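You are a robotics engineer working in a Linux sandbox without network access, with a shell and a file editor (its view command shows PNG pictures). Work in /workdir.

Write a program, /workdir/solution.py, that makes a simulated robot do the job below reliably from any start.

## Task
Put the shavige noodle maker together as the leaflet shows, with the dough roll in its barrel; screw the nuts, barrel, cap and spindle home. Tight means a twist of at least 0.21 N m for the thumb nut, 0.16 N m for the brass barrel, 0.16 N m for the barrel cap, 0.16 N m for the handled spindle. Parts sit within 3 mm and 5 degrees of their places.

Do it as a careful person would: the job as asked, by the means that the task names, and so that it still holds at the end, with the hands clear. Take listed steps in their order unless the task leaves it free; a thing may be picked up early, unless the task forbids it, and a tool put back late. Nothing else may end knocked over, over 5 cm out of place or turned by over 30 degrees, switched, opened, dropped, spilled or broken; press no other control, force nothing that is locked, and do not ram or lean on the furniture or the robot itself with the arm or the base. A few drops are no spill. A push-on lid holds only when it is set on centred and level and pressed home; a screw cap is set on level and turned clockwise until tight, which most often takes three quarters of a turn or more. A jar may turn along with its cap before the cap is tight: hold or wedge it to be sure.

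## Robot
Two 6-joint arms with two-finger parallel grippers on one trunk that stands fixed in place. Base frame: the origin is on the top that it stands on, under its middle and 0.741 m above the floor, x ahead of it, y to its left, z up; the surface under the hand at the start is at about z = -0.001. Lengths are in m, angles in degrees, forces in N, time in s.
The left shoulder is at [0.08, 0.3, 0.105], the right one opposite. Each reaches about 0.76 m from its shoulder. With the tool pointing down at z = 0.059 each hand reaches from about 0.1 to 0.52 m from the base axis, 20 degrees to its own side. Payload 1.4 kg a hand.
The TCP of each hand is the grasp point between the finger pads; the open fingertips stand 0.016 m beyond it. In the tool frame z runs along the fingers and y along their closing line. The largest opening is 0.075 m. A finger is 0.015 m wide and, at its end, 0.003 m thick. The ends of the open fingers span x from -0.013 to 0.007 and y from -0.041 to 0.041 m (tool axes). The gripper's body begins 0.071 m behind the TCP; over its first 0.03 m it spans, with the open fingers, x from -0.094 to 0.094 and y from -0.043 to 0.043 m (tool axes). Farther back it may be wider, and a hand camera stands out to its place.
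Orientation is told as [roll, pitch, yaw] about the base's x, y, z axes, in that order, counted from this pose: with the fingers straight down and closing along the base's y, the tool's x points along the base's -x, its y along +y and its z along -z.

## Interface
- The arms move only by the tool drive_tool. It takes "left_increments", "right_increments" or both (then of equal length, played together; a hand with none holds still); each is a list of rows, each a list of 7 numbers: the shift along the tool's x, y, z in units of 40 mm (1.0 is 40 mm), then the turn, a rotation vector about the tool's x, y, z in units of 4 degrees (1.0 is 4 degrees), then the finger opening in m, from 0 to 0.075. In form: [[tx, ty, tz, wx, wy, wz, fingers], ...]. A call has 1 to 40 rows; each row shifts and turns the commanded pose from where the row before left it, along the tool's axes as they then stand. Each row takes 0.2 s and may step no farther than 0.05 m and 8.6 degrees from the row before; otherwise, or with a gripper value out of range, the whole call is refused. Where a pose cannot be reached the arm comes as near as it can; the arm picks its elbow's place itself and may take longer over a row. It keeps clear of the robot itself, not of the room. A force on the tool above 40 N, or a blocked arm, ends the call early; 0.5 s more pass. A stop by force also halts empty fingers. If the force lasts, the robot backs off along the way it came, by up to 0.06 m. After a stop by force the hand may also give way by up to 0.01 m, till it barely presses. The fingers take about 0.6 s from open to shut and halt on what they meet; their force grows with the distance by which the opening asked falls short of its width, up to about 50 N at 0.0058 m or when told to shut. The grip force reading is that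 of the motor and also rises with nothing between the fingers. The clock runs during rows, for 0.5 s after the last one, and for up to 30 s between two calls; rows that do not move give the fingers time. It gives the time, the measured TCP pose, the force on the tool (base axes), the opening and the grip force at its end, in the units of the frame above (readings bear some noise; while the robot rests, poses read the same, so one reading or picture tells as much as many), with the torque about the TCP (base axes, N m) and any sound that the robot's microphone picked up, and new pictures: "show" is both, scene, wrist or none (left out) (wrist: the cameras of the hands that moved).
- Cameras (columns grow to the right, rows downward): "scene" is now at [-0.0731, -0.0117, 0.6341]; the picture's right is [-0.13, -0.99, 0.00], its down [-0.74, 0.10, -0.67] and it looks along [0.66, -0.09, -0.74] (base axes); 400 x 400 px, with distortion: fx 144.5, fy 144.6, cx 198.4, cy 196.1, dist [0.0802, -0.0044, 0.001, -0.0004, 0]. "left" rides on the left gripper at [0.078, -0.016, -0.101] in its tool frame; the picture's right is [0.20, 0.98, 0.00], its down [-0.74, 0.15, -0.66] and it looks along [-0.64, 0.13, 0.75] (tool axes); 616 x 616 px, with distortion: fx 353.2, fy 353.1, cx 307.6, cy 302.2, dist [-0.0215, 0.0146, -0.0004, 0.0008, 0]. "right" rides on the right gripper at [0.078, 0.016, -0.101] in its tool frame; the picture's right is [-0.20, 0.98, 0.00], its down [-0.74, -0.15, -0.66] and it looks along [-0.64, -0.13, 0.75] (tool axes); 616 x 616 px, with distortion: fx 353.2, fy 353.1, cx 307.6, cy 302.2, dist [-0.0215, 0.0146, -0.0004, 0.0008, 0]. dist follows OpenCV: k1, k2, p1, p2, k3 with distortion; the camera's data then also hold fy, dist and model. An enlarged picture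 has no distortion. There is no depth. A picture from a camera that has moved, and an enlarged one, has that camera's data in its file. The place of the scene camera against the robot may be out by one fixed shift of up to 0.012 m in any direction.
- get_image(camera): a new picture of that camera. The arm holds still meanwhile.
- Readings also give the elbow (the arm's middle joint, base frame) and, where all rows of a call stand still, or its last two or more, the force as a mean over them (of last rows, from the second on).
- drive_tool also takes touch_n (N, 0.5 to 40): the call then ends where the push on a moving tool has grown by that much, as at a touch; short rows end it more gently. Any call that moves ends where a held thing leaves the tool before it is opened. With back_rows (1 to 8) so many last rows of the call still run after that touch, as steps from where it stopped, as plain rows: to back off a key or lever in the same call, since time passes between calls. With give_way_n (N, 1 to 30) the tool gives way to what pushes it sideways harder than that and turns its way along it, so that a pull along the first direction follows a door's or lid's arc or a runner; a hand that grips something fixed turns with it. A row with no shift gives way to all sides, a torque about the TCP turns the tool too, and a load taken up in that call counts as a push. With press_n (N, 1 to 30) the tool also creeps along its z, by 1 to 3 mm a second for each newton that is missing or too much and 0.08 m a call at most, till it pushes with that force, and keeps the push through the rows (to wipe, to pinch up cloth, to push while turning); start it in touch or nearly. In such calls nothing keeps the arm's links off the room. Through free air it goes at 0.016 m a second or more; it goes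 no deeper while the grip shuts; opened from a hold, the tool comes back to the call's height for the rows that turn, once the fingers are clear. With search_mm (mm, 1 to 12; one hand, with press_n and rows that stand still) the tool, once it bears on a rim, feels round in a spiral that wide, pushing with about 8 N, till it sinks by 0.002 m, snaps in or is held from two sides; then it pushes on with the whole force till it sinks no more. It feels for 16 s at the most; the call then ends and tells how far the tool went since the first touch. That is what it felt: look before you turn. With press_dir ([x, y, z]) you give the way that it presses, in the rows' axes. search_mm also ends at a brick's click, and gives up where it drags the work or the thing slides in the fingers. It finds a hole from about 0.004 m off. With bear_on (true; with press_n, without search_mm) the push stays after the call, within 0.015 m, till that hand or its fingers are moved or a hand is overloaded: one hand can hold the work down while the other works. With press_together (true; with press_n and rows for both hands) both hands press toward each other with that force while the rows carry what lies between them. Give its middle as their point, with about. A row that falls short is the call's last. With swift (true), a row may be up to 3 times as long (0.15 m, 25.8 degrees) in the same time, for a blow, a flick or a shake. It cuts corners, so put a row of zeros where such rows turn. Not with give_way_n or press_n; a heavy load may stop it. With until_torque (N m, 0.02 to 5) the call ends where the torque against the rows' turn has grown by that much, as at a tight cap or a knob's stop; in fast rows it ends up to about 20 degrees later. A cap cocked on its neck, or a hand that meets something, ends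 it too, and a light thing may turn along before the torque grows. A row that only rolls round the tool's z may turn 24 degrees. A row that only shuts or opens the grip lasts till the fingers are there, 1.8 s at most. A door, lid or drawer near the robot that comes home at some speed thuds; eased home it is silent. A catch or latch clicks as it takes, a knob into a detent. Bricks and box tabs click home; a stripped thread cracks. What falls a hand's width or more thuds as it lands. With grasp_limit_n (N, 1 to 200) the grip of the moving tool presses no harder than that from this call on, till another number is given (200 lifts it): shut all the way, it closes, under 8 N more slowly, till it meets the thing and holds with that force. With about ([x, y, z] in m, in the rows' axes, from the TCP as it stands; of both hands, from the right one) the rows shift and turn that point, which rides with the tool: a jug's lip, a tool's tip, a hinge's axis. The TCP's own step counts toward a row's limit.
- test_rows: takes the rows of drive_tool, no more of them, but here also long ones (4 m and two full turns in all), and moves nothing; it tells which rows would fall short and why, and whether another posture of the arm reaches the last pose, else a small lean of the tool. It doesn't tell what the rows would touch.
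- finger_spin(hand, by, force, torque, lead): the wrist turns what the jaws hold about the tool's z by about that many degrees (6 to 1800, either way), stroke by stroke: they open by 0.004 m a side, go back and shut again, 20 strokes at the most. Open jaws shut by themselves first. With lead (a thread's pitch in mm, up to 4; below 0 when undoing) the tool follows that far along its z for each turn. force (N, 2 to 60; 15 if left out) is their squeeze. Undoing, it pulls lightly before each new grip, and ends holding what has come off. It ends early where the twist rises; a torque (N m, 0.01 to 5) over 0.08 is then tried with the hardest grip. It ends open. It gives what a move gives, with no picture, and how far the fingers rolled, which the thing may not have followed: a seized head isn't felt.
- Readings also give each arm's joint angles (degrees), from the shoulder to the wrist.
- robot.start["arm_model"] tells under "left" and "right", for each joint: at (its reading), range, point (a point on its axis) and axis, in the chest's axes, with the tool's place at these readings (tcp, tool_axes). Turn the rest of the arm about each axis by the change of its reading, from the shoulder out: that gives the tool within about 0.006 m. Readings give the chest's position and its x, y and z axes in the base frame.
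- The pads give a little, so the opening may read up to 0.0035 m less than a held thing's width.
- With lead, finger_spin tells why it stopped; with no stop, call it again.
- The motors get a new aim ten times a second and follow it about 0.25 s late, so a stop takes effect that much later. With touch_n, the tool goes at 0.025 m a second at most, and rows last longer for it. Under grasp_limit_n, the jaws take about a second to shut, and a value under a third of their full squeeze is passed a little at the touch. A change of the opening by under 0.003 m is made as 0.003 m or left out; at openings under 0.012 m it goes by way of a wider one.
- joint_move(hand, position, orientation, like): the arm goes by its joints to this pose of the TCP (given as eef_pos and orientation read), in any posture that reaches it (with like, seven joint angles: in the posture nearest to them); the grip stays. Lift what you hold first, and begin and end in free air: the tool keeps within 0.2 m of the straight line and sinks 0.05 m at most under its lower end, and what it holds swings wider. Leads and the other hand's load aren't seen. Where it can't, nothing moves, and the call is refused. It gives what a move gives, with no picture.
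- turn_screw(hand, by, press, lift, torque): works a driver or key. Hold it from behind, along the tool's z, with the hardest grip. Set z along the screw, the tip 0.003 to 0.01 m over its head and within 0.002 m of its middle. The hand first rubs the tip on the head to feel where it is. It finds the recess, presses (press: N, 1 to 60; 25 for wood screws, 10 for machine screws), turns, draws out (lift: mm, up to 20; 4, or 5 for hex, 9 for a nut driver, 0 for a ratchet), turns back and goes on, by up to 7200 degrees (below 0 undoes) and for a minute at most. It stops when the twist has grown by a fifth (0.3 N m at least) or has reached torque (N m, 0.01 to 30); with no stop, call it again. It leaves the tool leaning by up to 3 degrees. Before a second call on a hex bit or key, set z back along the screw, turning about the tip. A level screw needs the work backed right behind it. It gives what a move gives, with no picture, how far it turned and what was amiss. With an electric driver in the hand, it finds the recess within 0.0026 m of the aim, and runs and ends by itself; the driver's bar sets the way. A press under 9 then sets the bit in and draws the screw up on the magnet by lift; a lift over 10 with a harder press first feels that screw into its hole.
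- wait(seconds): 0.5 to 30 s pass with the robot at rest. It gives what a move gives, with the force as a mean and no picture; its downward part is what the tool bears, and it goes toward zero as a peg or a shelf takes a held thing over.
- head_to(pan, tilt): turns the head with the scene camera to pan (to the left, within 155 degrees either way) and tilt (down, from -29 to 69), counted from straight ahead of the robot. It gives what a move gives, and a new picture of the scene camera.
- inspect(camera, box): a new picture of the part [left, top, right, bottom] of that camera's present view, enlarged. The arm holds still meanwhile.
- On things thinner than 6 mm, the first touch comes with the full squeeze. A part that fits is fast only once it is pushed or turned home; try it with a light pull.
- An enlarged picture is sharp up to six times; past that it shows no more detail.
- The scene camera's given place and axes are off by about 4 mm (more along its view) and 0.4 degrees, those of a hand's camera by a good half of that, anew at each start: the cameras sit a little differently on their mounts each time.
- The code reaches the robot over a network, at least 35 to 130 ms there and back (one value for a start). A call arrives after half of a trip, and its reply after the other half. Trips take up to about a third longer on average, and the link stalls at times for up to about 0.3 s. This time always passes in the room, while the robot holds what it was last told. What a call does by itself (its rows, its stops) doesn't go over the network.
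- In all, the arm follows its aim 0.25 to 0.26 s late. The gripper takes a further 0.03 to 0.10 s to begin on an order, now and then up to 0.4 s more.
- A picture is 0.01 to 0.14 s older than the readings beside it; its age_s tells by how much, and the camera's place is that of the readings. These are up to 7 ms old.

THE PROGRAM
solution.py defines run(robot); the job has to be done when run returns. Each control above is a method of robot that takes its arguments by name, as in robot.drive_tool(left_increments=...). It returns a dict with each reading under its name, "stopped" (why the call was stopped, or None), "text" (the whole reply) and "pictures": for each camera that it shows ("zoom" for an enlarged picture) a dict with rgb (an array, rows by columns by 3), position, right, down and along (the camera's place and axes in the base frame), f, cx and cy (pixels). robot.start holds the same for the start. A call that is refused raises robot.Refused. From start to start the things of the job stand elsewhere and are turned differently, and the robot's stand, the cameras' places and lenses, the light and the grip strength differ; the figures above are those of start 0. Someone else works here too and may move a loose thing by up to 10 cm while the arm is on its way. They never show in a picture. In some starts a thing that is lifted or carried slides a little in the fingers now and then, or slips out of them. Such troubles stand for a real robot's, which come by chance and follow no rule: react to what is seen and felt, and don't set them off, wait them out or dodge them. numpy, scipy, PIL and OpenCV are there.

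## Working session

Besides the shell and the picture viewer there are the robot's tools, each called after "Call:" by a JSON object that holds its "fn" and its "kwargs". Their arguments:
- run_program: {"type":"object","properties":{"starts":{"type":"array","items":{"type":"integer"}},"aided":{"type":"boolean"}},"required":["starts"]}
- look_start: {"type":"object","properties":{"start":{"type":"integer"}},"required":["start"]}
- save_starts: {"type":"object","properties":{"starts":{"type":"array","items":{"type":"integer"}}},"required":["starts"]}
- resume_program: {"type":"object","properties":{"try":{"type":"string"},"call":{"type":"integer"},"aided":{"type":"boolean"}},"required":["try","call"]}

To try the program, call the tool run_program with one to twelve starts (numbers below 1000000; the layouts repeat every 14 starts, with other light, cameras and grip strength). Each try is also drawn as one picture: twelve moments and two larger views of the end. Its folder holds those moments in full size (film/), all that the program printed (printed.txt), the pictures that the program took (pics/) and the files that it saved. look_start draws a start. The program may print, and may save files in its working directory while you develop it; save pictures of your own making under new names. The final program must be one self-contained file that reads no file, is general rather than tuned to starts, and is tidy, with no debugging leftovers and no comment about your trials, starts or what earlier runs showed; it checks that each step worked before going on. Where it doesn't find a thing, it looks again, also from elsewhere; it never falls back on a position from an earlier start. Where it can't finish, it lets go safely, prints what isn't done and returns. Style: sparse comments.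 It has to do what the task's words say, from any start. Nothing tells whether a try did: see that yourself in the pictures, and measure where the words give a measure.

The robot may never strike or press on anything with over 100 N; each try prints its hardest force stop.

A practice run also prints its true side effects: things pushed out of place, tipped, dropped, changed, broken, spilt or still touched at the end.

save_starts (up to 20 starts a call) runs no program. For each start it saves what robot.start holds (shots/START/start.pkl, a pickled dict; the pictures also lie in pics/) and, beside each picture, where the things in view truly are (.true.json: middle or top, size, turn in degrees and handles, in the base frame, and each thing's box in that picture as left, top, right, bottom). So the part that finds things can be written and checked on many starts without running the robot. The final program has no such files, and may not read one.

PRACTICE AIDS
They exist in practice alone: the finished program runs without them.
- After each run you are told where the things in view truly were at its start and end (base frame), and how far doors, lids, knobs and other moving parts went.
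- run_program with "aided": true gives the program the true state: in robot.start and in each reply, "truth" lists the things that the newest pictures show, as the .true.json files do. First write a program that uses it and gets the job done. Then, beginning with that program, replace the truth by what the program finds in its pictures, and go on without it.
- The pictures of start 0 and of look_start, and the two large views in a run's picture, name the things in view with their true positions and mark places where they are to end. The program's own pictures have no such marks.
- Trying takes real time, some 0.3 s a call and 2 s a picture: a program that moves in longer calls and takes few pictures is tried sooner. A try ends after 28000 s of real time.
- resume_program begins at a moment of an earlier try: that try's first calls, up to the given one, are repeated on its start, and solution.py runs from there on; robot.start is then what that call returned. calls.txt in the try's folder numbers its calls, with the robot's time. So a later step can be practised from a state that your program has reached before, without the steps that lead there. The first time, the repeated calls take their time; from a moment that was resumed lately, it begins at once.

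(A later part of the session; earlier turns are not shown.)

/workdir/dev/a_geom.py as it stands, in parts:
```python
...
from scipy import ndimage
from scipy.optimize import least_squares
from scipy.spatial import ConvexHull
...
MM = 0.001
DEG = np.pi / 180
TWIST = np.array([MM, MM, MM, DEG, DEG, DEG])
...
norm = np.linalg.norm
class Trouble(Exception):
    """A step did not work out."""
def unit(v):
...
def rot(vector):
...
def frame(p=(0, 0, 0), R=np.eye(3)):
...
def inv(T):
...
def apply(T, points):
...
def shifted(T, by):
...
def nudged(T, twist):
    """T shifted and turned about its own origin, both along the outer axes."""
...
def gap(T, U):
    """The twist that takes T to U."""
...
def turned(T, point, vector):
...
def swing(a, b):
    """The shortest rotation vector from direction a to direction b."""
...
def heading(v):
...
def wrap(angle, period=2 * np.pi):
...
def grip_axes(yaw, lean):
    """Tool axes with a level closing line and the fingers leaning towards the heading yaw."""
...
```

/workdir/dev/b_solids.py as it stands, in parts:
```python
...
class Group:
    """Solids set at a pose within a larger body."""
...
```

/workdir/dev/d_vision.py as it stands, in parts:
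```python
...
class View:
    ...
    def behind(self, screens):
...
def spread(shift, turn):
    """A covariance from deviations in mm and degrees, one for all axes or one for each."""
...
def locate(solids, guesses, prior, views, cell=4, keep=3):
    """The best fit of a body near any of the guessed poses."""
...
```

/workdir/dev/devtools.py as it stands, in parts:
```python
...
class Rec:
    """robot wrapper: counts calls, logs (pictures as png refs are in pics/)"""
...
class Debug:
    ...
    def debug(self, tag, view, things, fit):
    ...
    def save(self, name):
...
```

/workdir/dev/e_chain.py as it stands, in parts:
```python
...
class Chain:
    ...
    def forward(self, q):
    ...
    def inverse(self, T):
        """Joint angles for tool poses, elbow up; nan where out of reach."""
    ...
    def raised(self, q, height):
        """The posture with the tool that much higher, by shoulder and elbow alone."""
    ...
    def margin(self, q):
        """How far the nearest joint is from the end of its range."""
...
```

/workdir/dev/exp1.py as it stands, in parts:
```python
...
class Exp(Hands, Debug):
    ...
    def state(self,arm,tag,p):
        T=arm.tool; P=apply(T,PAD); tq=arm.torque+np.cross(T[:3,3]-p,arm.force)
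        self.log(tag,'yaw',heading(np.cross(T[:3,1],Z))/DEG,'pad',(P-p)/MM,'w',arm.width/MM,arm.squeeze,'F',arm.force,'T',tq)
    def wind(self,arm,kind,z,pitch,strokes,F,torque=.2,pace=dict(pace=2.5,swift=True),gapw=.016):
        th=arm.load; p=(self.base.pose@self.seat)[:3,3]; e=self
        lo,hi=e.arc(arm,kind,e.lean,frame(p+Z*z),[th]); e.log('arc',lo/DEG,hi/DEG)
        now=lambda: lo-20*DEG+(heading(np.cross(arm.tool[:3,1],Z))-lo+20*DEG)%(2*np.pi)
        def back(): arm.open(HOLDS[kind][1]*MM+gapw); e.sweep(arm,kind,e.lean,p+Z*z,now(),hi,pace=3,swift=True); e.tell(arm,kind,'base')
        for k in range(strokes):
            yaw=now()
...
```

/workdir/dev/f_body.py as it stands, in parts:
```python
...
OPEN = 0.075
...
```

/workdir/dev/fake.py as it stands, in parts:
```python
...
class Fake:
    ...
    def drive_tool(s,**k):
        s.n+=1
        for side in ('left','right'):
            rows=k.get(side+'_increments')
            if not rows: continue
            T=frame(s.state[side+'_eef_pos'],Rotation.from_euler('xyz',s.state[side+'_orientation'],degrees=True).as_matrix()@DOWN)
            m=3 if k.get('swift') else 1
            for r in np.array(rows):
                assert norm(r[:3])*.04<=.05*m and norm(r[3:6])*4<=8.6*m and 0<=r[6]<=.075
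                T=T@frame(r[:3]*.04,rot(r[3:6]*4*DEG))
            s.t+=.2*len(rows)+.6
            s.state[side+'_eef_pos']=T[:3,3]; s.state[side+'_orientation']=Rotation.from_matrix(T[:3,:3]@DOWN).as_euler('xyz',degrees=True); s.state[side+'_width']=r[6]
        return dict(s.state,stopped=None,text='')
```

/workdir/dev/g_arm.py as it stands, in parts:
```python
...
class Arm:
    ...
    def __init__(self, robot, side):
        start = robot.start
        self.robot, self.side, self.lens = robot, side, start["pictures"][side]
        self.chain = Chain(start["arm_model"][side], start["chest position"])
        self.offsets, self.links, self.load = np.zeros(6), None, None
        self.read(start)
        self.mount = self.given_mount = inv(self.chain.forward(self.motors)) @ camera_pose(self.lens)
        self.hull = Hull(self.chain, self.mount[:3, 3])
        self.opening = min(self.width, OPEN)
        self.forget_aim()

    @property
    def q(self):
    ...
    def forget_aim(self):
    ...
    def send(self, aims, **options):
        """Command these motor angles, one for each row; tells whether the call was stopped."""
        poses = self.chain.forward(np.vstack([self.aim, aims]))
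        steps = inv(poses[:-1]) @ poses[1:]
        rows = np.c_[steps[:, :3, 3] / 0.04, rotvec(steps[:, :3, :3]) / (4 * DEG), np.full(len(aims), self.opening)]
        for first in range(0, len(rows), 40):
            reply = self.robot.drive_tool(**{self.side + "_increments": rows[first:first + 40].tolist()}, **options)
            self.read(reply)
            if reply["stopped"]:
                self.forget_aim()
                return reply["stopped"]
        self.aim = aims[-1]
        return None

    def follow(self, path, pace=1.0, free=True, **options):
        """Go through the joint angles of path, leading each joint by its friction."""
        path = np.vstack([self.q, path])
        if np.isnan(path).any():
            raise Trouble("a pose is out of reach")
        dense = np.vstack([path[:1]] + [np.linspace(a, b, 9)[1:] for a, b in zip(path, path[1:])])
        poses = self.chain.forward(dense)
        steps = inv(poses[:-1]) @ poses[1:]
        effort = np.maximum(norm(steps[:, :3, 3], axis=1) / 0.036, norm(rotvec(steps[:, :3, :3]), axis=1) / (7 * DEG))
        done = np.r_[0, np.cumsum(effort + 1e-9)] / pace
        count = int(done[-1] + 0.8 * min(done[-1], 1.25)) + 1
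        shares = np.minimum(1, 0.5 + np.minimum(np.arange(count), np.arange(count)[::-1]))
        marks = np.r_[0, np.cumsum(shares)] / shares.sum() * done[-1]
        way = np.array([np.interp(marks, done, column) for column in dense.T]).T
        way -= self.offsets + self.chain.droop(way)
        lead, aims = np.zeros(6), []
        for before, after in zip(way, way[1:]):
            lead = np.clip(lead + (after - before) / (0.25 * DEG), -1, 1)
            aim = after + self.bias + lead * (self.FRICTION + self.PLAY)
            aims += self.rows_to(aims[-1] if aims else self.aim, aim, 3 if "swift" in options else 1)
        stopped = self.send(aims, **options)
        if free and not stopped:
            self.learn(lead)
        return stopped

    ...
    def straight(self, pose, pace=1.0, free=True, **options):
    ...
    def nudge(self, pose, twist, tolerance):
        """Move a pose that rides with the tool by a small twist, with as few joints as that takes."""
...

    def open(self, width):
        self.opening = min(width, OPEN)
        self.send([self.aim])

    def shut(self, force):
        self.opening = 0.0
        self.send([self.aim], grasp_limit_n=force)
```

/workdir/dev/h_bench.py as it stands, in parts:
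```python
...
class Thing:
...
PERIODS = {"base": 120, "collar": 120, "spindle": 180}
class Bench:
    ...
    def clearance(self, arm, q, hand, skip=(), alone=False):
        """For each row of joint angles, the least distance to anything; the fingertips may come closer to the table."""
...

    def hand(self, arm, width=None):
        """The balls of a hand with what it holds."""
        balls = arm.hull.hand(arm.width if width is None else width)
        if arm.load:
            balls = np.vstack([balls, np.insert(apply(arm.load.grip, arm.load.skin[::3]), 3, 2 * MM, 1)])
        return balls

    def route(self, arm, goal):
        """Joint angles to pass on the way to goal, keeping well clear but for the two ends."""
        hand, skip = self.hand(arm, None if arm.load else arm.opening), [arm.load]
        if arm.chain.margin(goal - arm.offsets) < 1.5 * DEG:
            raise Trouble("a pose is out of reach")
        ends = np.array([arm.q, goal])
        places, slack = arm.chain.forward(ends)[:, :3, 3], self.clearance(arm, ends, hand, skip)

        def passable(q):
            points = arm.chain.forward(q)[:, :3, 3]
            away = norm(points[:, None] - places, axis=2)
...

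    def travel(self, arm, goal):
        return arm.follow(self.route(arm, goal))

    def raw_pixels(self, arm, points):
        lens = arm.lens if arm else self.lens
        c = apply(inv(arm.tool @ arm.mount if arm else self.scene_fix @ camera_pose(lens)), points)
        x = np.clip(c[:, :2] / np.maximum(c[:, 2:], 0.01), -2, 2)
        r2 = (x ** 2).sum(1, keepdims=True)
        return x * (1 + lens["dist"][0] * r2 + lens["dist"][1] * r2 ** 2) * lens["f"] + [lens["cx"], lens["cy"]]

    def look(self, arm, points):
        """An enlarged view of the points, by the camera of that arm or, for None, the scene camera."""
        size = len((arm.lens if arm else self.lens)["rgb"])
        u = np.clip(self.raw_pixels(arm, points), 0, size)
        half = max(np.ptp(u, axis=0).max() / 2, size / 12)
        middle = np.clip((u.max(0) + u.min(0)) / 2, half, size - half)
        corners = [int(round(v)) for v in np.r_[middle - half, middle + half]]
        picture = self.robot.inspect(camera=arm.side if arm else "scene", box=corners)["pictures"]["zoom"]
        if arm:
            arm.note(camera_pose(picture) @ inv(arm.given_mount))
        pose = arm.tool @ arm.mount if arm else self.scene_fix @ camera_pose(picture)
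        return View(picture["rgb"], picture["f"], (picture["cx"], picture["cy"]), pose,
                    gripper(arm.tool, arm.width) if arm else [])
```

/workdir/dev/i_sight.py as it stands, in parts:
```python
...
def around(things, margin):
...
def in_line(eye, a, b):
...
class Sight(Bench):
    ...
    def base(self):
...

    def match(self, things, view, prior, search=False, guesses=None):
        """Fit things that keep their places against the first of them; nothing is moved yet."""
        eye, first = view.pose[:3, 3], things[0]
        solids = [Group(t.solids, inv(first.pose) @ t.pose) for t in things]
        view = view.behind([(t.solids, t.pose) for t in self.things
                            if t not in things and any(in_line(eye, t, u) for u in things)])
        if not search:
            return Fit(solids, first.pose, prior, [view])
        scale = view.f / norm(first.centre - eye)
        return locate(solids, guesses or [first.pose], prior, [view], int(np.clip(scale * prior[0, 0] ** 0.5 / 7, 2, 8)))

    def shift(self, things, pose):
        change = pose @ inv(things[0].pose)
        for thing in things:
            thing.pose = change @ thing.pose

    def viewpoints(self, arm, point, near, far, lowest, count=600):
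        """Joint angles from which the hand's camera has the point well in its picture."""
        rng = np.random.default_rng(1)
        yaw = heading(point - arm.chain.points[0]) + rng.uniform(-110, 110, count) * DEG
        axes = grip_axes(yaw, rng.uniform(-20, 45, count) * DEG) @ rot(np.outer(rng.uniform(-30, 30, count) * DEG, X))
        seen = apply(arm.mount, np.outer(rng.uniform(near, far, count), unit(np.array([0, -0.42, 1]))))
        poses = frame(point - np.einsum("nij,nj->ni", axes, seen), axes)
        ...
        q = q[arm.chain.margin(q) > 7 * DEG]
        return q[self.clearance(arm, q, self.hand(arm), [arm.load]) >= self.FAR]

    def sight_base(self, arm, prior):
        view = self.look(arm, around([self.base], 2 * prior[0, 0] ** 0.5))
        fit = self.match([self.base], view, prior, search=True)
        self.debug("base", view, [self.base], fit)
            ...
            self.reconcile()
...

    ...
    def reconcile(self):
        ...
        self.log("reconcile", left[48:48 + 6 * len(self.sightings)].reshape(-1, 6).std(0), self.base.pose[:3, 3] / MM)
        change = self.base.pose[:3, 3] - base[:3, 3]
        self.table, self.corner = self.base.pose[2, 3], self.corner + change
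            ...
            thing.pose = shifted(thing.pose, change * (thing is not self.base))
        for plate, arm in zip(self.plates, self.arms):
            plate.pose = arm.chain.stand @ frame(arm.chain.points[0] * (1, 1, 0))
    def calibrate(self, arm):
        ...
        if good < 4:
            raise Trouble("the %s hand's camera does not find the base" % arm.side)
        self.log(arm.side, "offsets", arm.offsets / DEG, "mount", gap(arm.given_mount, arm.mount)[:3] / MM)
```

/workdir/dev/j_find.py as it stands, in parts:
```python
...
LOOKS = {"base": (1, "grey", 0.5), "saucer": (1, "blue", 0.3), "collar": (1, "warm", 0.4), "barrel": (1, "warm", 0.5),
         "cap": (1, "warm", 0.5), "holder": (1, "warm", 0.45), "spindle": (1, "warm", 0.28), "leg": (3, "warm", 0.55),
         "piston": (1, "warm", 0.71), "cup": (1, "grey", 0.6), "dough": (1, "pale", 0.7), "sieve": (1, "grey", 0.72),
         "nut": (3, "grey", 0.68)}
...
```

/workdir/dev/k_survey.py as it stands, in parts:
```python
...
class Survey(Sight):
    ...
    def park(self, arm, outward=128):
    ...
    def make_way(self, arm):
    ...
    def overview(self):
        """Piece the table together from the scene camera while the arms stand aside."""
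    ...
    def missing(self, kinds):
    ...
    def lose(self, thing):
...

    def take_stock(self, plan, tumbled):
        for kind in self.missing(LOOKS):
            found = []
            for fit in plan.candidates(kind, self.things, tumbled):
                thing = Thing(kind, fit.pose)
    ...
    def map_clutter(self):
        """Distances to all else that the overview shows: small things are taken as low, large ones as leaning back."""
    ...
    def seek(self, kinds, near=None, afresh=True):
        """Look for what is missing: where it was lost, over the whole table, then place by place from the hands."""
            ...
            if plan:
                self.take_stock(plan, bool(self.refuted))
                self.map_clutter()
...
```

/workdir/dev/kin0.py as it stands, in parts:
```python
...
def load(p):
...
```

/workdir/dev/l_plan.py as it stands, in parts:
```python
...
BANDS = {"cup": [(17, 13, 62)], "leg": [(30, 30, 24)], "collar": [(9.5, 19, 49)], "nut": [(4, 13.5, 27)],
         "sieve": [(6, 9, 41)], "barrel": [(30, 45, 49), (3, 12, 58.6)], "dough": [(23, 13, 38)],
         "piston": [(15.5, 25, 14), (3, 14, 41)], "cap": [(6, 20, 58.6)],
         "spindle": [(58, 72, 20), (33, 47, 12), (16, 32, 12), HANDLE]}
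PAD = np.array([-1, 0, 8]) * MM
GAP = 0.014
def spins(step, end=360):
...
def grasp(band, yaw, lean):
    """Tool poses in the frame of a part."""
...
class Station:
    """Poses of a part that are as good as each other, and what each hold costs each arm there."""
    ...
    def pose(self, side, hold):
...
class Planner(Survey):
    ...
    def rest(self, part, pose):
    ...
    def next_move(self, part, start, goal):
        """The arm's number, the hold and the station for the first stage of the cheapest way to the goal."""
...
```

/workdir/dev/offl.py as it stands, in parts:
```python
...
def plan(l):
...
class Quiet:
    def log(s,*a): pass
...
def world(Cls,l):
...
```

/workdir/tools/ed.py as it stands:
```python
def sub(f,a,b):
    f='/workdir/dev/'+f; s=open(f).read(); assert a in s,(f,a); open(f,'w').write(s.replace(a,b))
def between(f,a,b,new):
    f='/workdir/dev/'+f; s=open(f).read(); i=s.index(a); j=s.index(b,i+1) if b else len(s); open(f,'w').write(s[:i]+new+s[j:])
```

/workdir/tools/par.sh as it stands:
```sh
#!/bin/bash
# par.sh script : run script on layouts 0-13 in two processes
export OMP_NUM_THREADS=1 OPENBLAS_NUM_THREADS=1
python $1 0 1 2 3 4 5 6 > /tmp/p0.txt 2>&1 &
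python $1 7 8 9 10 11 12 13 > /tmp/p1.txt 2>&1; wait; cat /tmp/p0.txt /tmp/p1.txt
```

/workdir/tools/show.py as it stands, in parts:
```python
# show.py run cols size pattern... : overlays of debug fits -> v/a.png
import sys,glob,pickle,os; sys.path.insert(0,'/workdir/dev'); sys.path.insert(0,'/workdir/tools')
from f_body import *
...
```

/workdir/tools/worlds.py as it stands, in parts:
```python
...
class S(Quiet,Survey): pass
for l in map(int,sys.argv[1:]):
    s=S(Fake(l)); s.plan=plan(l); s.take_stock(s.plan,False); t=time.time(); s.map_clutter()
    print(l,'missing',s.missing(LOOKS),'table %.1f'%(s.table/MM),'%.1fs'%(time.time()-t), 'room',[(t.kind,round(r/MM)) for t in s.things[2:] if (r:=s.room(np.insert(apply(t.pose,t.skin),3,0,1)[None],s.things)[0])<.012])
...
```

```bash
cd /workdir && cat > /tmp/e.py <<'E'
import sys; sys.path.insert(0,'/workdir/tools')
from ed import *
sub('g_arm.py','''tells whether the call was stopped."""''','''tells whether a rise in torque ended the move."""''')
sub('g_arm.py','''                return reply["stopped"]
        self.aim = aims[-1]
        return None
''','''                if "torque grew" in reply["stopped"]:
                    return True
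                if "left the tool" in reply["stopped"]:
                    self.unload()
                raise Trouble(reply["stopped"])
        self.aim = aims[-1]
        return False
''')
sub('g_arm.py','''        if np.isnan(path).any():
            raise Trouble("a pose is out of reach")
''','''        if self.chain.margin(path[1:] - self.offsets).min() < 0:
            raise Trouble("a pose is out of reach")
''')
sub('g_arm.py','''            self.forget_aim()
            return
        self.doubt''','''            self.forget_aim()
            raise Trouble("the %s arm did not get where it was sent" % self.side)
        self.doubt''')
between('g_arm.py','    def open(',None,'''    def open(self, width):
        self.opening = min(width, OPEN)
        self.send([self.aim])

    def shut(self, force):
        self.opening = 0.0
        self.send([self.aim], grasp_limit_n=force)

    def unload(self):
        part, self.load = self.load, None
        if part:
            part.pose, part.solids = self.tool @ part.grip, SHAPES[part.kind]
            self.doubt = self.doubt + (0.3 * DEG) ** 2
''')
sub('h_bench.py','''    def hand(self, arm, width=None):
        """The balls of a hand with what it holds."""
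        balls = arm.hull.hand(arm.width if width is None else width)
''','''    def hand(self, arm):
        """The balls of a hand with what it holds."""
        balls = arm.hull.hand(arm.width if arm.load else arm.opening)
''')
sub('h_bench.py','self.hand(arm, None if arm.load else arm.opening)','self.hand(arm)')
between('h_bench.py','    def travel(','    def raw_pixels','''    def travel(self, arm, goal):
        arm.follow(self.route(arm, goal))

    def escape(self, arm, tool, least=5):
        """Joint angles, a centimetre apart, that lead from a tool pose out into the open."""
        start, back, options = arm.chain.inverse(tool), -tool[:3, 2], []
        if np.isnan(start).any():
            raise Trouble("a pose is out of reach")
        for direction in (Z, unit(Z + back), back, unit(back * (1, 1, 0.1))):
            way = [start]
            for _ in range(12):
                q = arm.chain.inverse(shifted(arm.chain.forward(way[-1]), 0.01 * direction))
                way.append(q if arm.chain.margin(q - arm.offsets) > 3 * DEG else arm.chain.raised(way[-1], 0.01))
            room = self.clearance(arm, np.array(way), self.hand(arm), [arm.load])
            end = least + np.minimum(room[least:], 0.012).argmax()
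            loss = np.maximum(min(room[0], 0.004) - room[:end + 1], 0).sum() + 0.2 * max(0.012 - room[end], 0)
            options.append((loss, way[:end + 1]))
            if loss < 0.5 * MM:
                break
        return min(options, key=lambda option: option[0])[1]

    def close_in(self, arm, tool, least=5):
        way = self.escape(arm, tool, least)
        if abs(way[-1] - arm.q).max() > 6 * DEG:
            self.travel(arm, way[-1])
        arm.follow(way[::-1], 0.45)

    def withdraw(self, arm):
        arm.follow(self.escape(arm, arm.tool)[1:], 0.5)

''')
between('i_sight.py','    def match(','    def shift(','''    def match(self, thing, view, prior, guesses=(), anchor=None):
        """Fit a thing near any of the guesses or, without them, from where it is thought to be; nothing is moved."""
        eye = view.pose[:3, 3]
        view = view.behind([(t.solids, t.pose) for t in self.things if t is not thing and in_line(eye, t, thing)])
        if not len(guesses):
            return Fit(thing.solids, thing.pose if anchor is None else anchor, prior, [view], start=thing.pose)
        scale = view.f / norm(thing.centre - eye) * np.sqrt(prior[:2, :2].max())
        return locate(thing.solids, guesses, prior, [view], int(np.clip(scale / 7, 2, 8)))

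''')
sub('i_sight.py','self.match([self.base], view, prior, search=True)','self.match(self.base, view, prior, [self.base.pose])')
between('i_sight.py','        change = self.base.pose[:3, 3]','        for plate, arm','''        self.table = self.base.pose[2, 3]
''')
sub('i_sight.py','''            raise Trouble("the %s hand's camera does not find the base" % arm.side)
''','''            raise Trouble("the %s hand's camera does not find the base" % arm.side)
''')
E
python /tmp/e.py; cat > dev/m_hands.py <<'E'
from l_plan import *

SQUEEZE = {"cup": 15, "leg": 25, "collar": 40, "nut": 25, "sieve": 20, "barrel": 40, "dough": 3.5, "piston": 20,
           "cap": 40, "spindle": 40}


def tilt(pose):
    return norm(swing(pose[:3, 2], Z))


class Hands(Planner):
    """Picking parts up, setting them down and fitting them, guided by the hands' cameras."""

    def check(self, arm, part, shift):
        """Measure a part anew; tells whether it is still there."""
        view = self.look(arm, around([part], (3 * shift + 4) * MM))
        turn = 4 * (part.kind in PERIODS or abs(part.pose[2, 2]) < 0.9)
        guesses = [turned(part.pose, part.centre, Z * yaw * DEG) for yaw in {0, -1.5 * turn, 1.5 * turn}]
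        fit = self.match(part, view, spread((shift, shift, 2), (2, 2, turn)), guesses)
        self.debug("check", view, [part], fit)
        found = fit.score > (0.35 if part.kind == "spindle" else 0.5)
        if found:
            part.pose = fit.pose
        return found

    def pick(self, arm, part, hold, width):
        self.make_way(arm)
        arm.opening = min(width + GAP, OPEN)
        self.shunned.append(part.pose @ hold)
        self.travel(arm, self.escape(arm, part.pose @ hold)[-1])
        if not self.check(arm, part, 6):
            self.lose(part)
            raise Trouble("the %s is not where it was" % part.kind)
        if self.clearance(arm, arm.chain.inverse(part.pose @ hold)[None], self.hand(arm), [part]) < -MM:
            raise Trouble("no room to take the %s that way" % part.kind)
        self.close_in(arm, part.pose @ hold)
        self.check(arm, part, 2)
        for _ in range(3):
            miss = gap(arm.tool, part.pose @ hold)
            self.log("miss", miss / TWIST)
            if norm(miss[:3]) < 1.5 * MM:
                break
            arm.nudge(arm.tool, miss, (1, 1, 1, 1.5, 1.5, 1.5) * TWIST)
        arm.shut(SQUEEZE[part.kind])
        self.log("shut", arm.width / MM, arm.squeeze)
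        if not width - (9 if part.kind == "dough" else 5) * MM < arm.width < width + 3 * MM:
            raise Trouble("the fingers did not close on the %s" % part.kind)
        arm.load, part.width, part.anchor, part.grip = part, width, inv(hold), inv(hold)
        if part.kind == "dough":
            squash = np.outer(hold[:3, 1], hold[:3, 1]) * (1 - (arm.width + 1.8 * MM) / width)
            part.solids = [Group(part.solids, frame(R=np.eye(3) - squash))]
        arm.doubt = arm.doubt + (0.3 * DEG) ** 2
        self.withdraw(arm)

    def release(self, arm):
        width = arm.load.width
        arm.unload()
        arm.open(width + GAP)
        self.withdraw(arm)

    def track_load(self, arm, view, search):
        """Measure how the held part sits: the pads keep it centred, but it may shift and swivel between them."""
        part, pad, closing = arm.load, apply(arm.tool, PAD), arm.tool[:3, 1]
        part.pose, anchor = arm.tool @ part.grip, arm.tool @ part.anchor
        axis = arm.tool[:3, 2] if part.kind == "spindle" else anchor[:3, 2]
        effect = np.kron(np.eye(2), np.array([np.cross(closing, axis), closing, axis]).T)
        effect[:3, 3:] = np.cross(effect[:3, :3].T, anchor[:3, 3] - pad).T
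        prior = effect @ spread((2.5, 0.5, 2.5), (4 if part.kind == "spindle" else 0.8, 4, 3 * (part.kind in PERIODS))) @ effect.T
        fit = self.match(part, view, prior, [part.pose] * search, anchor)
        if fit.score < 0.55:
            guesses = [turned(anchor, pad, closing * swivel * DEG) @ frame(R=rot(Z * spin * DEG))
                       for swivel in range(-18, 19, 6) for spin in (range(-12, 13, 4) if part.kind in PERIODS else [0])]
            fit = max(fit, self.match(part, view, 1.5 * prior, guesses), key=lambda f: f.score)
        self.debug("held", view, [part], fit)
        if fit.score < 0.3:
            raise Trouble("the %s does not show in the hand" % part.kind)
        part.pose, part.grip = fit.pose, inv(arm.tool) @ fit.pose

    def track_work(self, guide, view, shift):
        """Measure where the work stands, by one of its parts."""
        level = frame(np.r_[self.base.pose[:2, 3], self.table], rot(Z * heading(self.base.pose[:3, 0])))
        anchor = level @ inv(self.base.pose) @ guide.pose
        fit = self.match(guide, view, spread((shift, shift, 1.3), (0.3, 0.3, 0.5)), [anchor] * (shift > 1), anchor)
        self.debug("target", view, [guide], fit)
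        if fit.score < 0.35:
            raise Trouble("the %s is not where it was" % guide.kind)
        self.shift(self.built, fit.pose @ inv(guide.pose) @ self.base.pose)

    def compare(self, arm, guide, shift):
        """Measure the held part and the one it is to meet in one picture."""
        arm.load.pose = arm.tool @ arm.load.grip
        view = self.look(arm, around([arm.load, guide], (3 * shift + 3) * MM))
        self.track_load(arm, view, shift > 1)
        self.track_work(guide, view, shift)

    def miss(self, arm, goal):
        part = arm.load
        part.pose = arm.tool @ part.grip
        miss = gap(part.pose, goal)
        if part.kind != "collar":
            miss[3:] = swing(part.pose[:3, 2], goal[:3, 2])
        return miss

    def bring(self, arm, goal, pace, free):
        twist = self.miss(arm, goal)
        arm.straight(nudged(arm.load.pose, twist) @ inv(arm.load.grip), pace, free)

    def align(self, arm, guide, place):
        """Bring the held part to a place given in the frame of the guide."""
        tolerance = (0.45, 0.45, 1.5, 1.2, 1.2, 0.45 if arm.load.kind == "collar" else 20) * TWIST
        for attempt in range(14):
            self.compare(arm, guide, 1)
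            miss = self.miss(arm, guide.pose @ place)
            self.log("align", miss / TWIST)
            if norm(miss / tolerance) < 1.6 + 0.1 * attempt:
                return
            arm.nudge(arm.load.pose, miss, tolerance)
        raise Trouble("the %s will not line up" % arm.load.kind)

    def enter(self, arm, guide, place, depth):
        """Dip the held part below a place at the mouth; tells whether it went in."""
        for attempt in range(3):
            miss = self.miss(arm, guide.pose @ place) * (1, 1, 1, 0, 0, 0)
            miss[2] -= depth
            arm.nudge(arm.load.pose, miss, (0.4, 0.4, 1, 2.5, 2.5, 2) * TWIST)
            self.compare(arm, guide, 1)
            miss = self.miss(arm, guide.pose @ place)
            self.log("enter", miss / TWIST, arm.force)
            if miss[2] > 0.5 * depth and norm(miss[:2]) < 3 * MM:
                return True
        return False

    def insert(self, arm, guide, seat, mouth, let_go):
        """Lower the held part through the mouth and let go of it, at these heights over its seat."""
        part, seat = arm.load, inv(guide.pose) @ seat

        def over(height):
            return guide.pose @ shifted(seat, Z * height)

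        self.travel(arm, self.escape(arm, over(mouth + 0.008) @ inv(part.grip), 1)[-1])
        self.compare(arm, guide, 3)
        self.close_in(arm, over(mouth + 0.004) @ inv(part.grip), 1)
        for attempt in range(4):
            self.align(arm, guide, shifted(seat, Z * (mouth + 0.003)))
            if self.enter(arm, guide, shifted(seat, Z * mouth), min(mouth - let_go + MM, 0.005)):
                break
            self.bring(arm, over(mouth + 0.005), 0.3, False)
        else:
            raise Trouble("the %s does not go in" % part.kind)
        self.bring(arm, over(let_go - (4 if part.kind == "piston" else 1) * MM), 0.3, False)
        self.log("lowered", self.miss(arm, over(let_go)) / TWIST, arm.force)
        self.release(arm)

    def set_down(self, arm, pose):
        part = arm.load
        self.travel(arm, self.escape(arm, pose @ inv(part.grip), 3)[-1])
        part.pose = arm.tool @ part.grip
        self.close_in(arm, pose @ inv(part.grip), 3)
        miss = gap(arm.tool @ part.grip, shifted(pose, -1.5 * MM * Z))
        self.log("set down", miss / TWIST)
        if miss[2] < -MM:
            arm.nudge(arm.tool @ part.grip, miss * (0, 0, 1, 0, 0, 0), TWIST)
        self.release(arm)
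        part.pose = pose
        if not self.check(arm, part, 6):
            self.lose(part)
E
cat > dev/n_screw.py <<'E'
from m_hands import *

# Squeeze for running a thread down (N) and the twist that it is tightened with (N m).
THREADS = {"nut": (25, 0.46), "barrel": (20, 0.6), "cap": (15, 0.6), "spindle": (50, 0.6)}
TURN = 2 * np.pi


class Arc:
    """A hand that turns about an upright axis, between two headings."""

    def __init__(self, arm, band, lean, low, high):
        self.arm, self.band, self.lean, self.low, self.high = arm, band, lean, low, high
        self.pivot, self.opening = None, min(band[2] * MM + GAP + 2 * MM, OPEN)

    @property
    def yaw(self):
        middle = (self.low + self.high) / 2
        return middle + wrap(heading(np.cross(self.arm.tool[:3, 1], Z)) - middle)

    def tool(self, yaw):
        return shifted(grasp(self.band, yaw, self.lean), self.pivot)

    def sweep(self, end, pace, pitch=0.0, **options):
        start = self.yaw
        yaws = np.linspace(start, end, int(abs(end - start) / (5 * DEG)) + 2)[1:]
        tools = shifted(self.tool(yaws), np.outer((yaws - start) / TURN * pitch, Z))
        stopped = self.arm.follow(self.arm.chain.inverse(tools), pace, not pitch, **options)
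        self.pivot = self.pivot + (self.yaw - start) / TURN * pitch * Z
        return stopped

    def strain(self, goal):
        """Wind the hand on by small steps against a thread that is home; gives the largest twist."""
        arm, start, most = self.arm, self.yaw, 0.0
        for yaw in np.arange(start - 4 * DEG, max(start - 34 * DEG, self.low - DEG), -4 * DEG):
            arm.follow([arm.chain.inverse(self.tool(yaw))], free=False)
            most = max(most, (arm.torque + np.cross(arm.tool[:3, 3] - self.pivot, arm.force))[2])
            if most > goal:
                break
        return most


class Screwing(Hands):
    """Running the threads down and tightening them."""

    def gauge(self, arm, part, guide, seat, spin=0):
        """How far a part on the work is off its seat: sideways, upwards and in tilt."""
        seat, part.pose = inv(self.base.pose) @ seat, inv(self.base.pose) @ part.pose
        place, part.pose = part.pose, self.base.pose @ part.pose
        view = self.look(arm, around([part, guide], 0.012))
        self.track_work(guide, view, 2.5)
        part.pose = self.base.pose @ place
        guesses = part.pose @ frame(R=rot(np.outer(np.arange(-spin, spin + 1, 6) * DEG, Z)))
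        fit = self.match(part, view, spread((1.2, 1.2, 4), (2, 2, 4 * (part.kind in PERIODS))), guesses)
        self.debug("gauge", view, [part], fit)
        if fit.score < 0.35:
            raise Trouble("the %s does not show in its place" % part.kind)
        part.pose, off = fit.pose, inv(self.base.pose @ seat) @ fit.pose
        self.log("off seat", part.kind, off[:3, 3] / MM, tilt(off) / DEG)
        return norm(off[:2, 3]), off[2, 3], tilt(off)

    def arcs(self, part, seat):
        """For each arm and lean, the longest run of headings over which the hand can turn about the part."""
        band, arcs = BANDS[part.kind][0], []
        for arm in self.arms:
            yaws = heading(seat[:3, 3] - arm.chain.points[0]) + np.arange(-130, 131, 5) * DEG
            for lean in np.arange(0, 51, 5) * DEG:
                arc, able = Arc(arm, band, lean, 0, 0), np.ones(len(yaws), bool)
                for arc.pivot in (seat[:3, 3], part.pose[:3, 3]):
                    q = arm.chain.inverse(arc.tool(yaws))
                    able &= arm.chain.margin(q - arm.offsets) > 4 * DEG
                    able[able] = self.clearance(arm, q[able], arm.hull.hand(arc.opening), [part], True) > 1.5 * MM
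                runs, count = ndimage.label(able)
                if count:
                    arc.low, arc.high = yaws[runs == np.bincount(runs[able]).argmax()][[0, -1]]
                    arcs += [arc] * (arc.high - arc.low > 70 * DEG)
        if not arcs:
            raise Trouble("no hand can turn the %s" % part.kind)
        return arcs

    def embrace(self, arc, yaw, part, guide, seat):
        """Set the open fingers around a part on the work."""
        arm, place = arc.arm, apply(inv(self.base.pose), np.r_[seat[:2, 3], part.pose[2, 3]])
        self.make_way(arm)
        arm.opening = arc.opening
        self.travel(arm, self.escape(arm, arc.tool(yaw), 3)[-1])
        self.track_work(guide, self.look(arm, around([part, guide], 0.012)), 2.5)
        arc.pivot = apply(self.base.pose, place)
        self.close_in(arm, arc.tool(yaw), 3)

    def tighten(self, arc, kind, pitch):
        """One slow stroke with the hardest grip; tells whether the thread took the full twist."""
        arc.arm.shut(50)
        while arc.yaw > arc.low + 15 * DEG and arc.sweep(arc.low + 10 * DEG, 0.7, pitch, until_torque=0.25):
            twist = arc.strain(THREADS[kind][1])
            self.log("strain", kind, twist, arc.yaw / DEG)
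            if twist > 0.8 * THREADS[kind][1]:
                return True
        return False

    def wind(self, part, guide, seat, pitch, height):
        """Screw a round part home, stroke by stroke."""
        arc = max(self.arcs(part, seat), key=lambda a: a.high - a.low - a.lean)
        arm, left, tight = arc.arm, height / pitch * TURN, False
        self.log("wind", part.kind, arm.side, arc.lean / DEG, arc.low / DEG, arc.high / DEG)
        self.embrace(arc, (arc.low + arc.high) / 2, part, guide, seat)
        while not tight and left > -TURN:
            arc.sweep(arc.high, 3, swift=True)
            if left > 70 * DEG:
                arm.shut(THREADS[part.kind][0])
                if arc.sweep(max(arc.low, arc.high - left + 45 * DEG), 2.5, pitch, swift=True, until_torque=0.2):
                    tight = self.tighten(arc, part.kind, pitch)
            else:
                tight = self.tighten(arc, part.kind, pitch)
            left -= max(arc.high - arc.yaw, 20 * DEG)
            self.log("stroke", left / DEG, arm.width / MM, (apply(arm.tool, PAD) - arc.pivot) / MM, arm.force, arm.torque)
            if not -5 < arm.width / MM - arc.band[2] < 3:
                raise Trouble("the fingers lost the %s" % part.kind)
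            arm.open(arc.opening)
            part.pose[2, 3] = arc.pivot[2]
        self.withdraw(arm)
        return arm, tight

    def crank(self, arm, part, pitch, turn):
        """Push the spindle's handle round with the shut fingers, till it stiffens or has turned that far."""
        pivot, handle = part.pose[:3, 3].copy(), heading(part.pose[:3, 0])
        outward = heading(pivot - arm.chain.points[0])
        first = outward + wrap(handle + 90 * DEG - outward, np.pi) + np.pi

        def tools(angles, lean):
            axes, sunk = grip_axes(outward, lean), np.maximum(first - angles - 70 * DEG, 0) / TURN * pitch
            return frame(pivot + np.c_[0.04 * np.cos(angles), 0.04 * np.sin(angles), 0.062 - sunk] - axes @ PAD, axes)

        marks = np.linspace(first, first - turn - 70 * DEG, int(turn / (30 * DEG)) + 4)
        lean = next((lean for lean in np.arange(30, 56, 5) * DEG
                     if arm.chain.margin(arm.chain.inverse(tools(marks, lean)) - arm.offsets).min() > 4 * DEG), 60 * DEG)
        arm.opening = 0.0
        self.close_in(arm, tools(marks, lean)[0], 3)
        for start, end in zip(marks, marks[1:]):
            arm.follow(arm.chain.inverse(tools(np.linspace(start, end, 4)[1:], lean)), 0.4, False)
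            lag = wrap(heading(apply(arm.tool, PAD) - pivot) - end)
            done = max(first - end - lag - 70 * DEG, 0)
            part.pose = frame(pivot - Z * done / TURN * pitch, rot(Z * (handle - done)))
            self.log("crank", done / DEG, lag / DEG, arm.force)
            if lag > 15 * DEG:
                break
        arm.follow(arm.chain.inverse(tools(end + lag + np.array([10, 25]) * DEG, lean)), 0.4)
        self.withdraw(arm)

    def wrench(self, part, guide, seat, pitch):
        """Tighten the spindle with the fingers astride its handle."""
        def grip(arc):
            handle = arc.low + 25 * DEG + (heading(part.pose[:3, 0]) - arc.low - 25 * DEG) % np.pi
            return min(handle - 5 * DEG, arc.high), handle - arc.high

        arc = min(self.arcs(part, seat), key=lambda a: a.lean + max(grip(a)[1], 0) + max(70 * DEG + a.low - grip(a)[0], 0))
        yaw, askew = grip(arc)
        self.log("wrench", arc.arm.side, arc.lean / DEG, arc.low / DEG, arc.high / DEG, yaw / DEG, askew / DEG)
        if askew > 62 * DEG:
            return None, False
        arc.opening = OPEN
        self.embrace(arc, yaw, part, guide, seat)
        tight = self.tighten(arc, "spindle", pitch)
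        askew = np.arcsin(np.clip((arc.arm.width - 0.019) / 0.03, 0, 0.8))
        part.pose = frame(arc.pivot, rot(Z * (arc.yaw + askew)))
        self.log("wrenched", tight, arc.yaw / DEG, arc.arm.width / MM)
        arc.arm.open(OPEN)
        self.withdraw(arc.arm)
        return arc.arm, tight

    def screw(self, arm, part, guide, place, pitch, height):
        for attempt in range(5):
            seat = self.base.pose @ place
            if part.kind != "spindle":
                arm, tight = self.wind(part, guide, seat, pitch, height)
            elif height > 0.3 * pitch:
                self.crank(arm, part, pitch, height / pitch * TURN)
                tight = False
            else:
                turner, tight = self.wrench(part, guide, seat, pitch)
                arm = turner or arm
                if not tight:
                    self.gauge(arm, part, guide, self.base.pose @ place, 90)
                    self.crank(arm, part, pitch, 70 * DEG)
            height = self.gauge(arm, part, guide, self.base.pose @ place, 90 * (part.kind == "spindle"))[1]
            if tight and height < 2.2 * MM:
                return
        raise Trouble("the %s does not screw home" % part.kind)
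E
cat > dev/o_job.py <<'E'
from n_screw import *

# In the leaflet's order: the part, the one it is sighted against, the height of its seat over the base,
# the heights over that seat at which it enters and is let go, and the pitch of its thread (mm).
STEPS = ([("cup", "base", 12, 4, 0, 0)] + 3 * [("leg", "base", 12, 83, 0, 0)] + [("collar", "base", 72, 23, 0, 0)]
         + 3 * [("nut", "base", 80, 15, 7.5, 1.25)]
         + [("sieve", "collar", 88, 4, 0, 0), ("barrel", "collar", 80, 20, 6, 3), ("dough", "barrel", 100, 55, 33, 0),
            ("piston", "barrel", 136, 19, 0, 0), ("cap", "barrel", 143, 12, 9, 3), ("spindle", "cap", 164, 20, 16, 4)])


class Job(Screwing):
    """The whole assembly, step by step."""

    def __init__(self, robot):
        super().__init__(robot)
        self.done = 0

    def prepare(self):
        for arm in self.arms:
            over = arm.chain.points[0] * (1, 1, 0) + (0.32, 0, 0.27)
            arm.follow([arm.chain.inverse(frame(over, grip_axes(0, 35 * DEG)))])
        self.take_stock(self.overview(), ["base"])
        self.map_clutter()
        self.sight_base(None, spread(6, 1))
        for arm in self.arms:
            self.make_way(arm)
            self.calibrate(arm)
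        self.plan.pose, self.plan.table = self.scene_fix @ self.plan.pose, self.table
        self.take_stock(self.plan, LOOKS)
        self.map_clutter()
        self.seek(BANDS, afresh=False)

    def goal(self, kind, seat, mouth, let_go):
        poses = shifted(seat, Z * (let_go + 3 * MM)) @ spins(120 if kind == "collar" else 10)
        station = self.station(kind, poses, mouth + 0.007 - let_go)
        if kind == "spindle":
            outward = np.array([heading(seat[:3, 3] - arm.chain.points[0]) for arm in self.arms])
            askew = wrap(heading(poses[:, :3, 0].T) - outward[:, None] - 25 * DEG, np.pi)
            twisted = np.max([np.roll(station.costs, k, 1) for k in range(4)], 0)
            return Station(poses, twisted + (askew[..., None] / (30 * DEG)) ** 4)
        return station

    def fetch(self, kind, height, mouth, let_go):
        """Get a part into a hand that can fit it; gives the arm and the part's place on the base."""
        for _ in range(6):
            self.seek([kind], self.refuted[-1].centre if self.refuted else None)
            parts = [t for t in self.things if t.kind == kind and t not in self.built]
            seats = [self.base.pose @ shifted(T, Z * height) for T in (STUDS if LOOKS[kind][0] > 1 else [np.eye(4)])]
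            seats = [s for s in seats if all(norm(t.pose[:3, 3] - s[:3, 3]) > 0.02 for t in self.built if t.kind == kind)]
            starts, goals = [self.rest(p, p.pose) for p in parts], [self.goal(kind, s, mouth, let_go) for s in seats]
            costs = np.minimum([[(start.best + goal.best).min() for goal in goals] for start in starts], 50)
            i, j = min(zip(*linear_sum_assignment(costs)), key=lambda pair: costs[pair])
            side, hold, station = self.next_move(parts[i], starts[i], goals[j])
            arm, holds, parts[i].pose = self.arms[side], self.holds[kind], starts[i].pose(side, hold)
            self.pick(arm, parts[i], holds.tools[hold], holds.widths[hold])
            if station is goals[j]:
                return arm, inv(self.base.pose) @ shifted(station.pose(side, hold), -Z * (let_go + 3 * MM))
            self.set_down(arm, station.pose(side, hold))
        raise Trouble("the %s does not come to hand" % kind)

    def step(self, kind, guide, *sizes):
        height, mouth, let_go, pitch = np.multiply(sizes, MM)
        guide = next(t for t in self.built if t.kind == guide)
        self.shift(self.built, self.level())
        arm, place = self.fetch(kind, height, mouth, let_go)
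        part = arm.load
        self.insert(arm, guide, self.base.pose @ place, mouth, let_go)
        part.pose = self.base.pose @ shifted(place, Z * let_go * (pitch > 0)) @ frame(R=rot(-Z * 30 * DEG * (kind == "spindle")))
        side, up, askew = self.gauge(arm, part, guide, self.base.pose @ place, 12 * (kind == "spindle"))
        self.built.append(part)
        if pitch:
            self.screw(arm, part, guide, place, pitch, let_go - pitch / 12 * (kind == "spindle"))
        if kind != "spindle":
            part.pose = self.base.pose @ place
        self.shunned = []
E
cat > /tmp/e.py <<'E'
import sys; sys.path.insert(0,'/workdir/tools')
from ed import *
sub('a_geom.py','import least_squares','import least_squares, linear_sum_assignment')
sub('m_hands.py','''        level = frame(np.r_[self.base.pose[:2, 3], self.table], rot(Z * heading(self.base.pose[:3, 0])))
        anchor = level @''','''        anchor = self.level() @''')
sub('m_hands.py','''    def track_work(''','''    def level(self):
        return frame(np.r_[self.base.pose[:2, 3], self.table], rot(Z * heading(self.base.pose[:3, 0])))

    def track_work(''')
sub('m_hands.py','''arm.force)
        self.release(arm)

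    def set_down''','''arm.force)
        if part.kind == "spindle":
            twists = frame(R=rot(np.outer(np.arange(1, 7) * -5 * DEG, Z)))
            tools = nudged(part.pose, self.miss(arm, over(let_go - 2 * MM))) @ twists @ inv(part.grip)
            arm.follow(arm.chain.inverse(tools), 0.5, False)
        self.release(arm)

    def set_down''')
sub('k_survey.py','''    def take_stock(self, plan, tumbled):
        for kind in self.missing(LOOKS):
            found = []
''','''    def take_stock(self, plan, kinds):
        for kind in self.missing(kinds):
            found, tumbled = [], any(t.kind == kind for t in self.refuted)
''')
sub('k_survey.py','self.take_stock(plan, bool(self.refuted))','self.take_stock(plan, LOOKS)')
sub('n_screw.py','''        seat, part.pose = inv(self.base.pose) @ seat, inv(self.base.pose) @ part.pose
        place, part.pose = part.pose, self.base.pose @ part.pose
''','''        seat, place = inv(self.base.pose) @ np.array([seat, part.pose])
''')
E
python /tmp/e.py
cat > tools/dry.py <<'E'
# dry run of the whole job on the kinematic stand-in with perfect vision
import sys,traceback; sys.path.insert(0,'/workdir/dev')
from offl import *
class F: pass
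class Dry(Job):
    def look(s,*a): return None
    def match(s,t,view,prior,guesses=(),anchor=None):
        f=F(); f.pose=t.pose.copy(); f.score=f.seen=1.; return f
    def pick(s,arm,part,hold,width): s.robot.grip=width-.001; super().pick(arm,part,hold,width)
    def embrace(s,arc,*a): s.robot.grip=arc.band[2]*MM-.001; super().embrace(arc,*a)
    def tighten(s,arc,kind,pitch): arc.arm.shut(50); arc.sweep(arc.yaw-20*DEG,.7,pitch); arc.strain(.4); return True
for l in map(int,sys.argv[1:]):
    t0=time.time(); s=world(Dry,l); out=[]
    s.log=lambda *a: a[0]=='move' and out.append('%s%s %s l%d'%(a[1][:4],'*' if a[2]=='stop' else '','LR'[a[3]],a[5])) or a[0]=='wrench' and out.append(str(np.round(a[2:])))
    for k,p in (('sieve',(.143,-.377)),('piston',(.138,-.402))):
        if s.missing([k]): s.things.append(Thing(k,frame((*p,s.table))))
    try:
        for st in STEPS: s.step(*st)
        for a in s.arms: s.park(a)
    except Exception: print(traceback.format_exc()[-900:])
    print(l,' | '.join(out),'cpu %.0fs sim %.0fs calls %d'%(time.time()-t0,s.robot.t,s.robot.n))
E
python - <<'E'
import sys; sys.path.insert(0,'/workdir/tools')
from ed import *
sub('fake.py',"s.state[side+'_width']=r[6]","s.state[side+'_width']=r[6] if r[6] else getattr(s,'grip',0)")
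E
sed -i 's/^for l in map/Arm.FRICTION=Arm.PLAY=np.zeros(6)\nfor l in map/' tools/dry.py; python tools/dry.py 10
```

```text
workdir/tools/dry.py", line 19, in <module>
    for st in STEPS: s.step(*st)
                     ~~~~~~^^^^^
  File "/workdir/dev/o_job.py", line 72, in step
    self.screw(arm, part, guide, place, pitch, let_go - pitch / 12 * (kind == "spindle"))
    ~~~~~~~~~~^^^^^^^^^^^^^^^^^^^^^^^^^^^^^^^^^^^^^^^^^^^^^^^^^^^^^^^^^^^^^^^^^^^^^^^^^^^
  File "/workdir/dev/n_screw.py", line 173, in screw
    arm, tight = self.wind(part, guide, seat, pitch, height)
                 ~~~~~~~~~^^^^^^^^^^^^^^^^^^^^^^^^^^^^^^^^^^
  File "/workdir/dev/n_screw.py", line 101, in wind
    arc = max(self.arcs(part, seat), key=lambda a: a.high - a.low - a.lean)
              ~~~~~~~~~^^^^^^^^^^^^
  File "/workdir/dev/n_screw.py", line 74, in arcs
    arcs += [arc] * (arc.high - arc.low > 70 * DEG)
            ~~~~~~^~~~~~~~~~~~~~~~~~~~~~~~~~~~~~~~~
TypeError: can't multiply sequence by non-int of type 'numpy.bool'

10 cup R l0 | leg R l15 | leg R l15 | leg R l15 | coll R l7 | nut R l7 cpu 10s sim 107s calls 62
```

```bash
cd /workdir && python - <<'E'
import sys; sys.path.insert(0,'/workdir/tools')
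from ed import *
sub('n_screw.py','''                    arcs += [arc] * (arc.high - arc.low > 70 * DEG)
''','''                if arc.high - arc.low > 70 * DEG:
                    arcs.append(arc)
''')
E
tools/par.sh tools/dry.py
```

```text
0 cup R l0 | leg R l15 | leg L l15 | leg L l22 | coll L l15 | nut R l7 | nut L l15 | nut R l15 | siev R l15 | barr R l-45 | doug R l22 | pist R l22 | cap R l22 | spin* R l135 | spin L l67 | [  40. -102.   -2.   -2.    9.] cpu 47s sim 805s calls 460
1 cup R l7 | leg R l15 | leg R l7 | leg R l22 | coll R l7 | nut R l7 | nut R l7 | nut R l15 | siev R l0 | barr R l-45 | doug R l22 | pist R l29 | cap R l45 | spin* R l-127 | spin R l67 | [ 30. -46.  44.  44.  19.] cpu 40s sim 731s calls 444
2 cup R l0 | leg R l15 | leg R l15 | leg R l15 | coll R l15 | nut R l7 | nut R l7 | nut R l7 | siev R l7 | barr R l-67 | doug R l22 | pist R l22 | cap R l22 | spin R l75 | [ 30. -35.  55.  55. 109.] | [ 35. -40.  60.  60.  34.] cpu 38s sim 730s calls 448
3 cup R l0 | leg L l15 | leg R l15 | leg R l15 | coll L l22 | nut R l7 | nut L l15 | nut R l15 | siev R l7 | barr R l75 | doug R l22 | pist R l22 | cap R l22 | spin R l37 | [ 30.  -2.  88.  68. -14.] cpu 35s sim 789s calls 449
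4 cup R l0 | leg R l15 | leg R l15 | leg R l29 | coll R l7 | nut R l7 | nut R l7 | nut R l7 | siev R l7 | barr R l67 | doug R l22 | pist R l52 | cap R l22 | spin R l29 | [ 25. -35.  55.  51.   1.] cpu 38s sim 709s calls 435
5 cup R l0 | leg R l15 | leg R l15 | leg R l15 | coll R l7 | nut R l7 | nut R l7 | nut R l29 | siev R l7 | barr* R l97 | barr R l59 | doug R l22 | pist R l22 | cap R l22 | spin* R l-14 | spin R l75 | [ 30. -50.  30.  30.  28.] cpu 58s sim 751s calls 457
6 cup R l0 | leg L l15 | leg R l15 | leg L l22 | coll L l15 | nut R l7 | nut L l7 | nut R l29 | siev R l7 | barr R l75 | doug R l22 | pist R l22 | cap R l22 | spin* R l44 | spin R l67 | [30. -3. 97. 97. 14.] cpu 49s sim 808s calls 457
7 cup R l0 | leg R l15 | leg L l15 | leg R l22 | coll L l15 | nut R l7 | nut L l22 | nut L l-15 | siev R l15 | barr R l15 | doug R l22 | pist R l22 | cap R l22 | spin* R l135 | spin L l67 | [  40. -100.   -0.   -0.   11.] cpu 47s sim 885s calls 490
8 cup R l0 | leg R l15 | leg L l15 | leg R l45 | coll L l22 | nut R l7 | nut L l15 | nut R l15 | siev R l7 | barr R l82 | doug R l22 | pist R l22 | cap L l29 | spin R l97 | [30. -6. 84. 84. 18.] cpu 42s sim 831s calls 455
9 cup R l0 | leg R l15 | leg L l15 | leg R l22 | coll L l22 | nut R l7 | nut L l15 | nut R l15 | siev R l-7 | barr R l75 | doug R l22 | pist R l22 | cap R l22 | spin* R l135 | spin L l67 | [  40. -102.  -12.  -12.   16.] cpu 48s sim 843s calls 462
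10 cup R l0 | leg R l15 | leg R l15 | leg R l15 | coll R l7 | nut R l7 | nut R l7 | nut R l7 | siev R l7 | barr R l15 | doug R l15 | pist R l22 | cap R l22 | spin R l37 | [ 25. -47.  33.  14. -14.] cpu 28s sim 699s calls 435
11 cup R l0 | leg R l15 | leg R l15 | leg R l15 | coll R l7 | nut R l7 | nut R l7 | nut R l7 | siev R l7 | barr R l82 | doug R l22 | pist R l22 | cap R l15 | spin* R l-112 | spin R l67 | [ 25. -27.  53.  53.  26.] cpu 51s sim 726s calls 444
12 cup R l0 | leg R l15 | leg R l15 | leg L l22 | coll R l22 | nut R l7 | nut R l7 | nut R l-15 | siev R l7 | barr R l-52 | doug R l22 | pist R l22 | cap R l22 | spin R l37 | [ 30. -14.  76.  55. -16.] cpu 31s sim 743s calls 443
13 cup R l0 | leg R l15 | leg L l15 | leg L l22 | coll L l15 | nut L l7 | nut L l15 | nut L l22 | siev R l15 | barr R l75 | doug R l22 | pist R l22 | cap R l22 | spin* R l112 | spin R l67 | [ 40. -10. 100.  98.   3.] cpu 45s sim 798s calls 477
```

```bash
cd /workdir && cat > solution.py <<'E'
import sys, traceback; sys.path.insert(0,'/workdir/dev')
from o_job import *
from devtools import *
class E(Job,Debug): pass
def run(robot):
    t=time.time(); e=E(Rec(robot))
    try:
        e.prepare(); e.save('0')
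        for k,st in enumerate(STEPS):
            e.log('STEP',k,st[0]); e.step(*st); e.save(str(k+1))
        for a in e.arms: e.park(a)
        print('DONE')
    except Exception as x:
        e.log(traceback.format_exc()); print('FAIL',len(e.built),repr(x)[:150])
    e.log(time.time()-t,time.process_time())
E
sed -i 's/s.take_stock(s.plan,False)/s.take_stock(s.plan,LOOKS)/' tools/worlds.py
```

```text
(no output)
```

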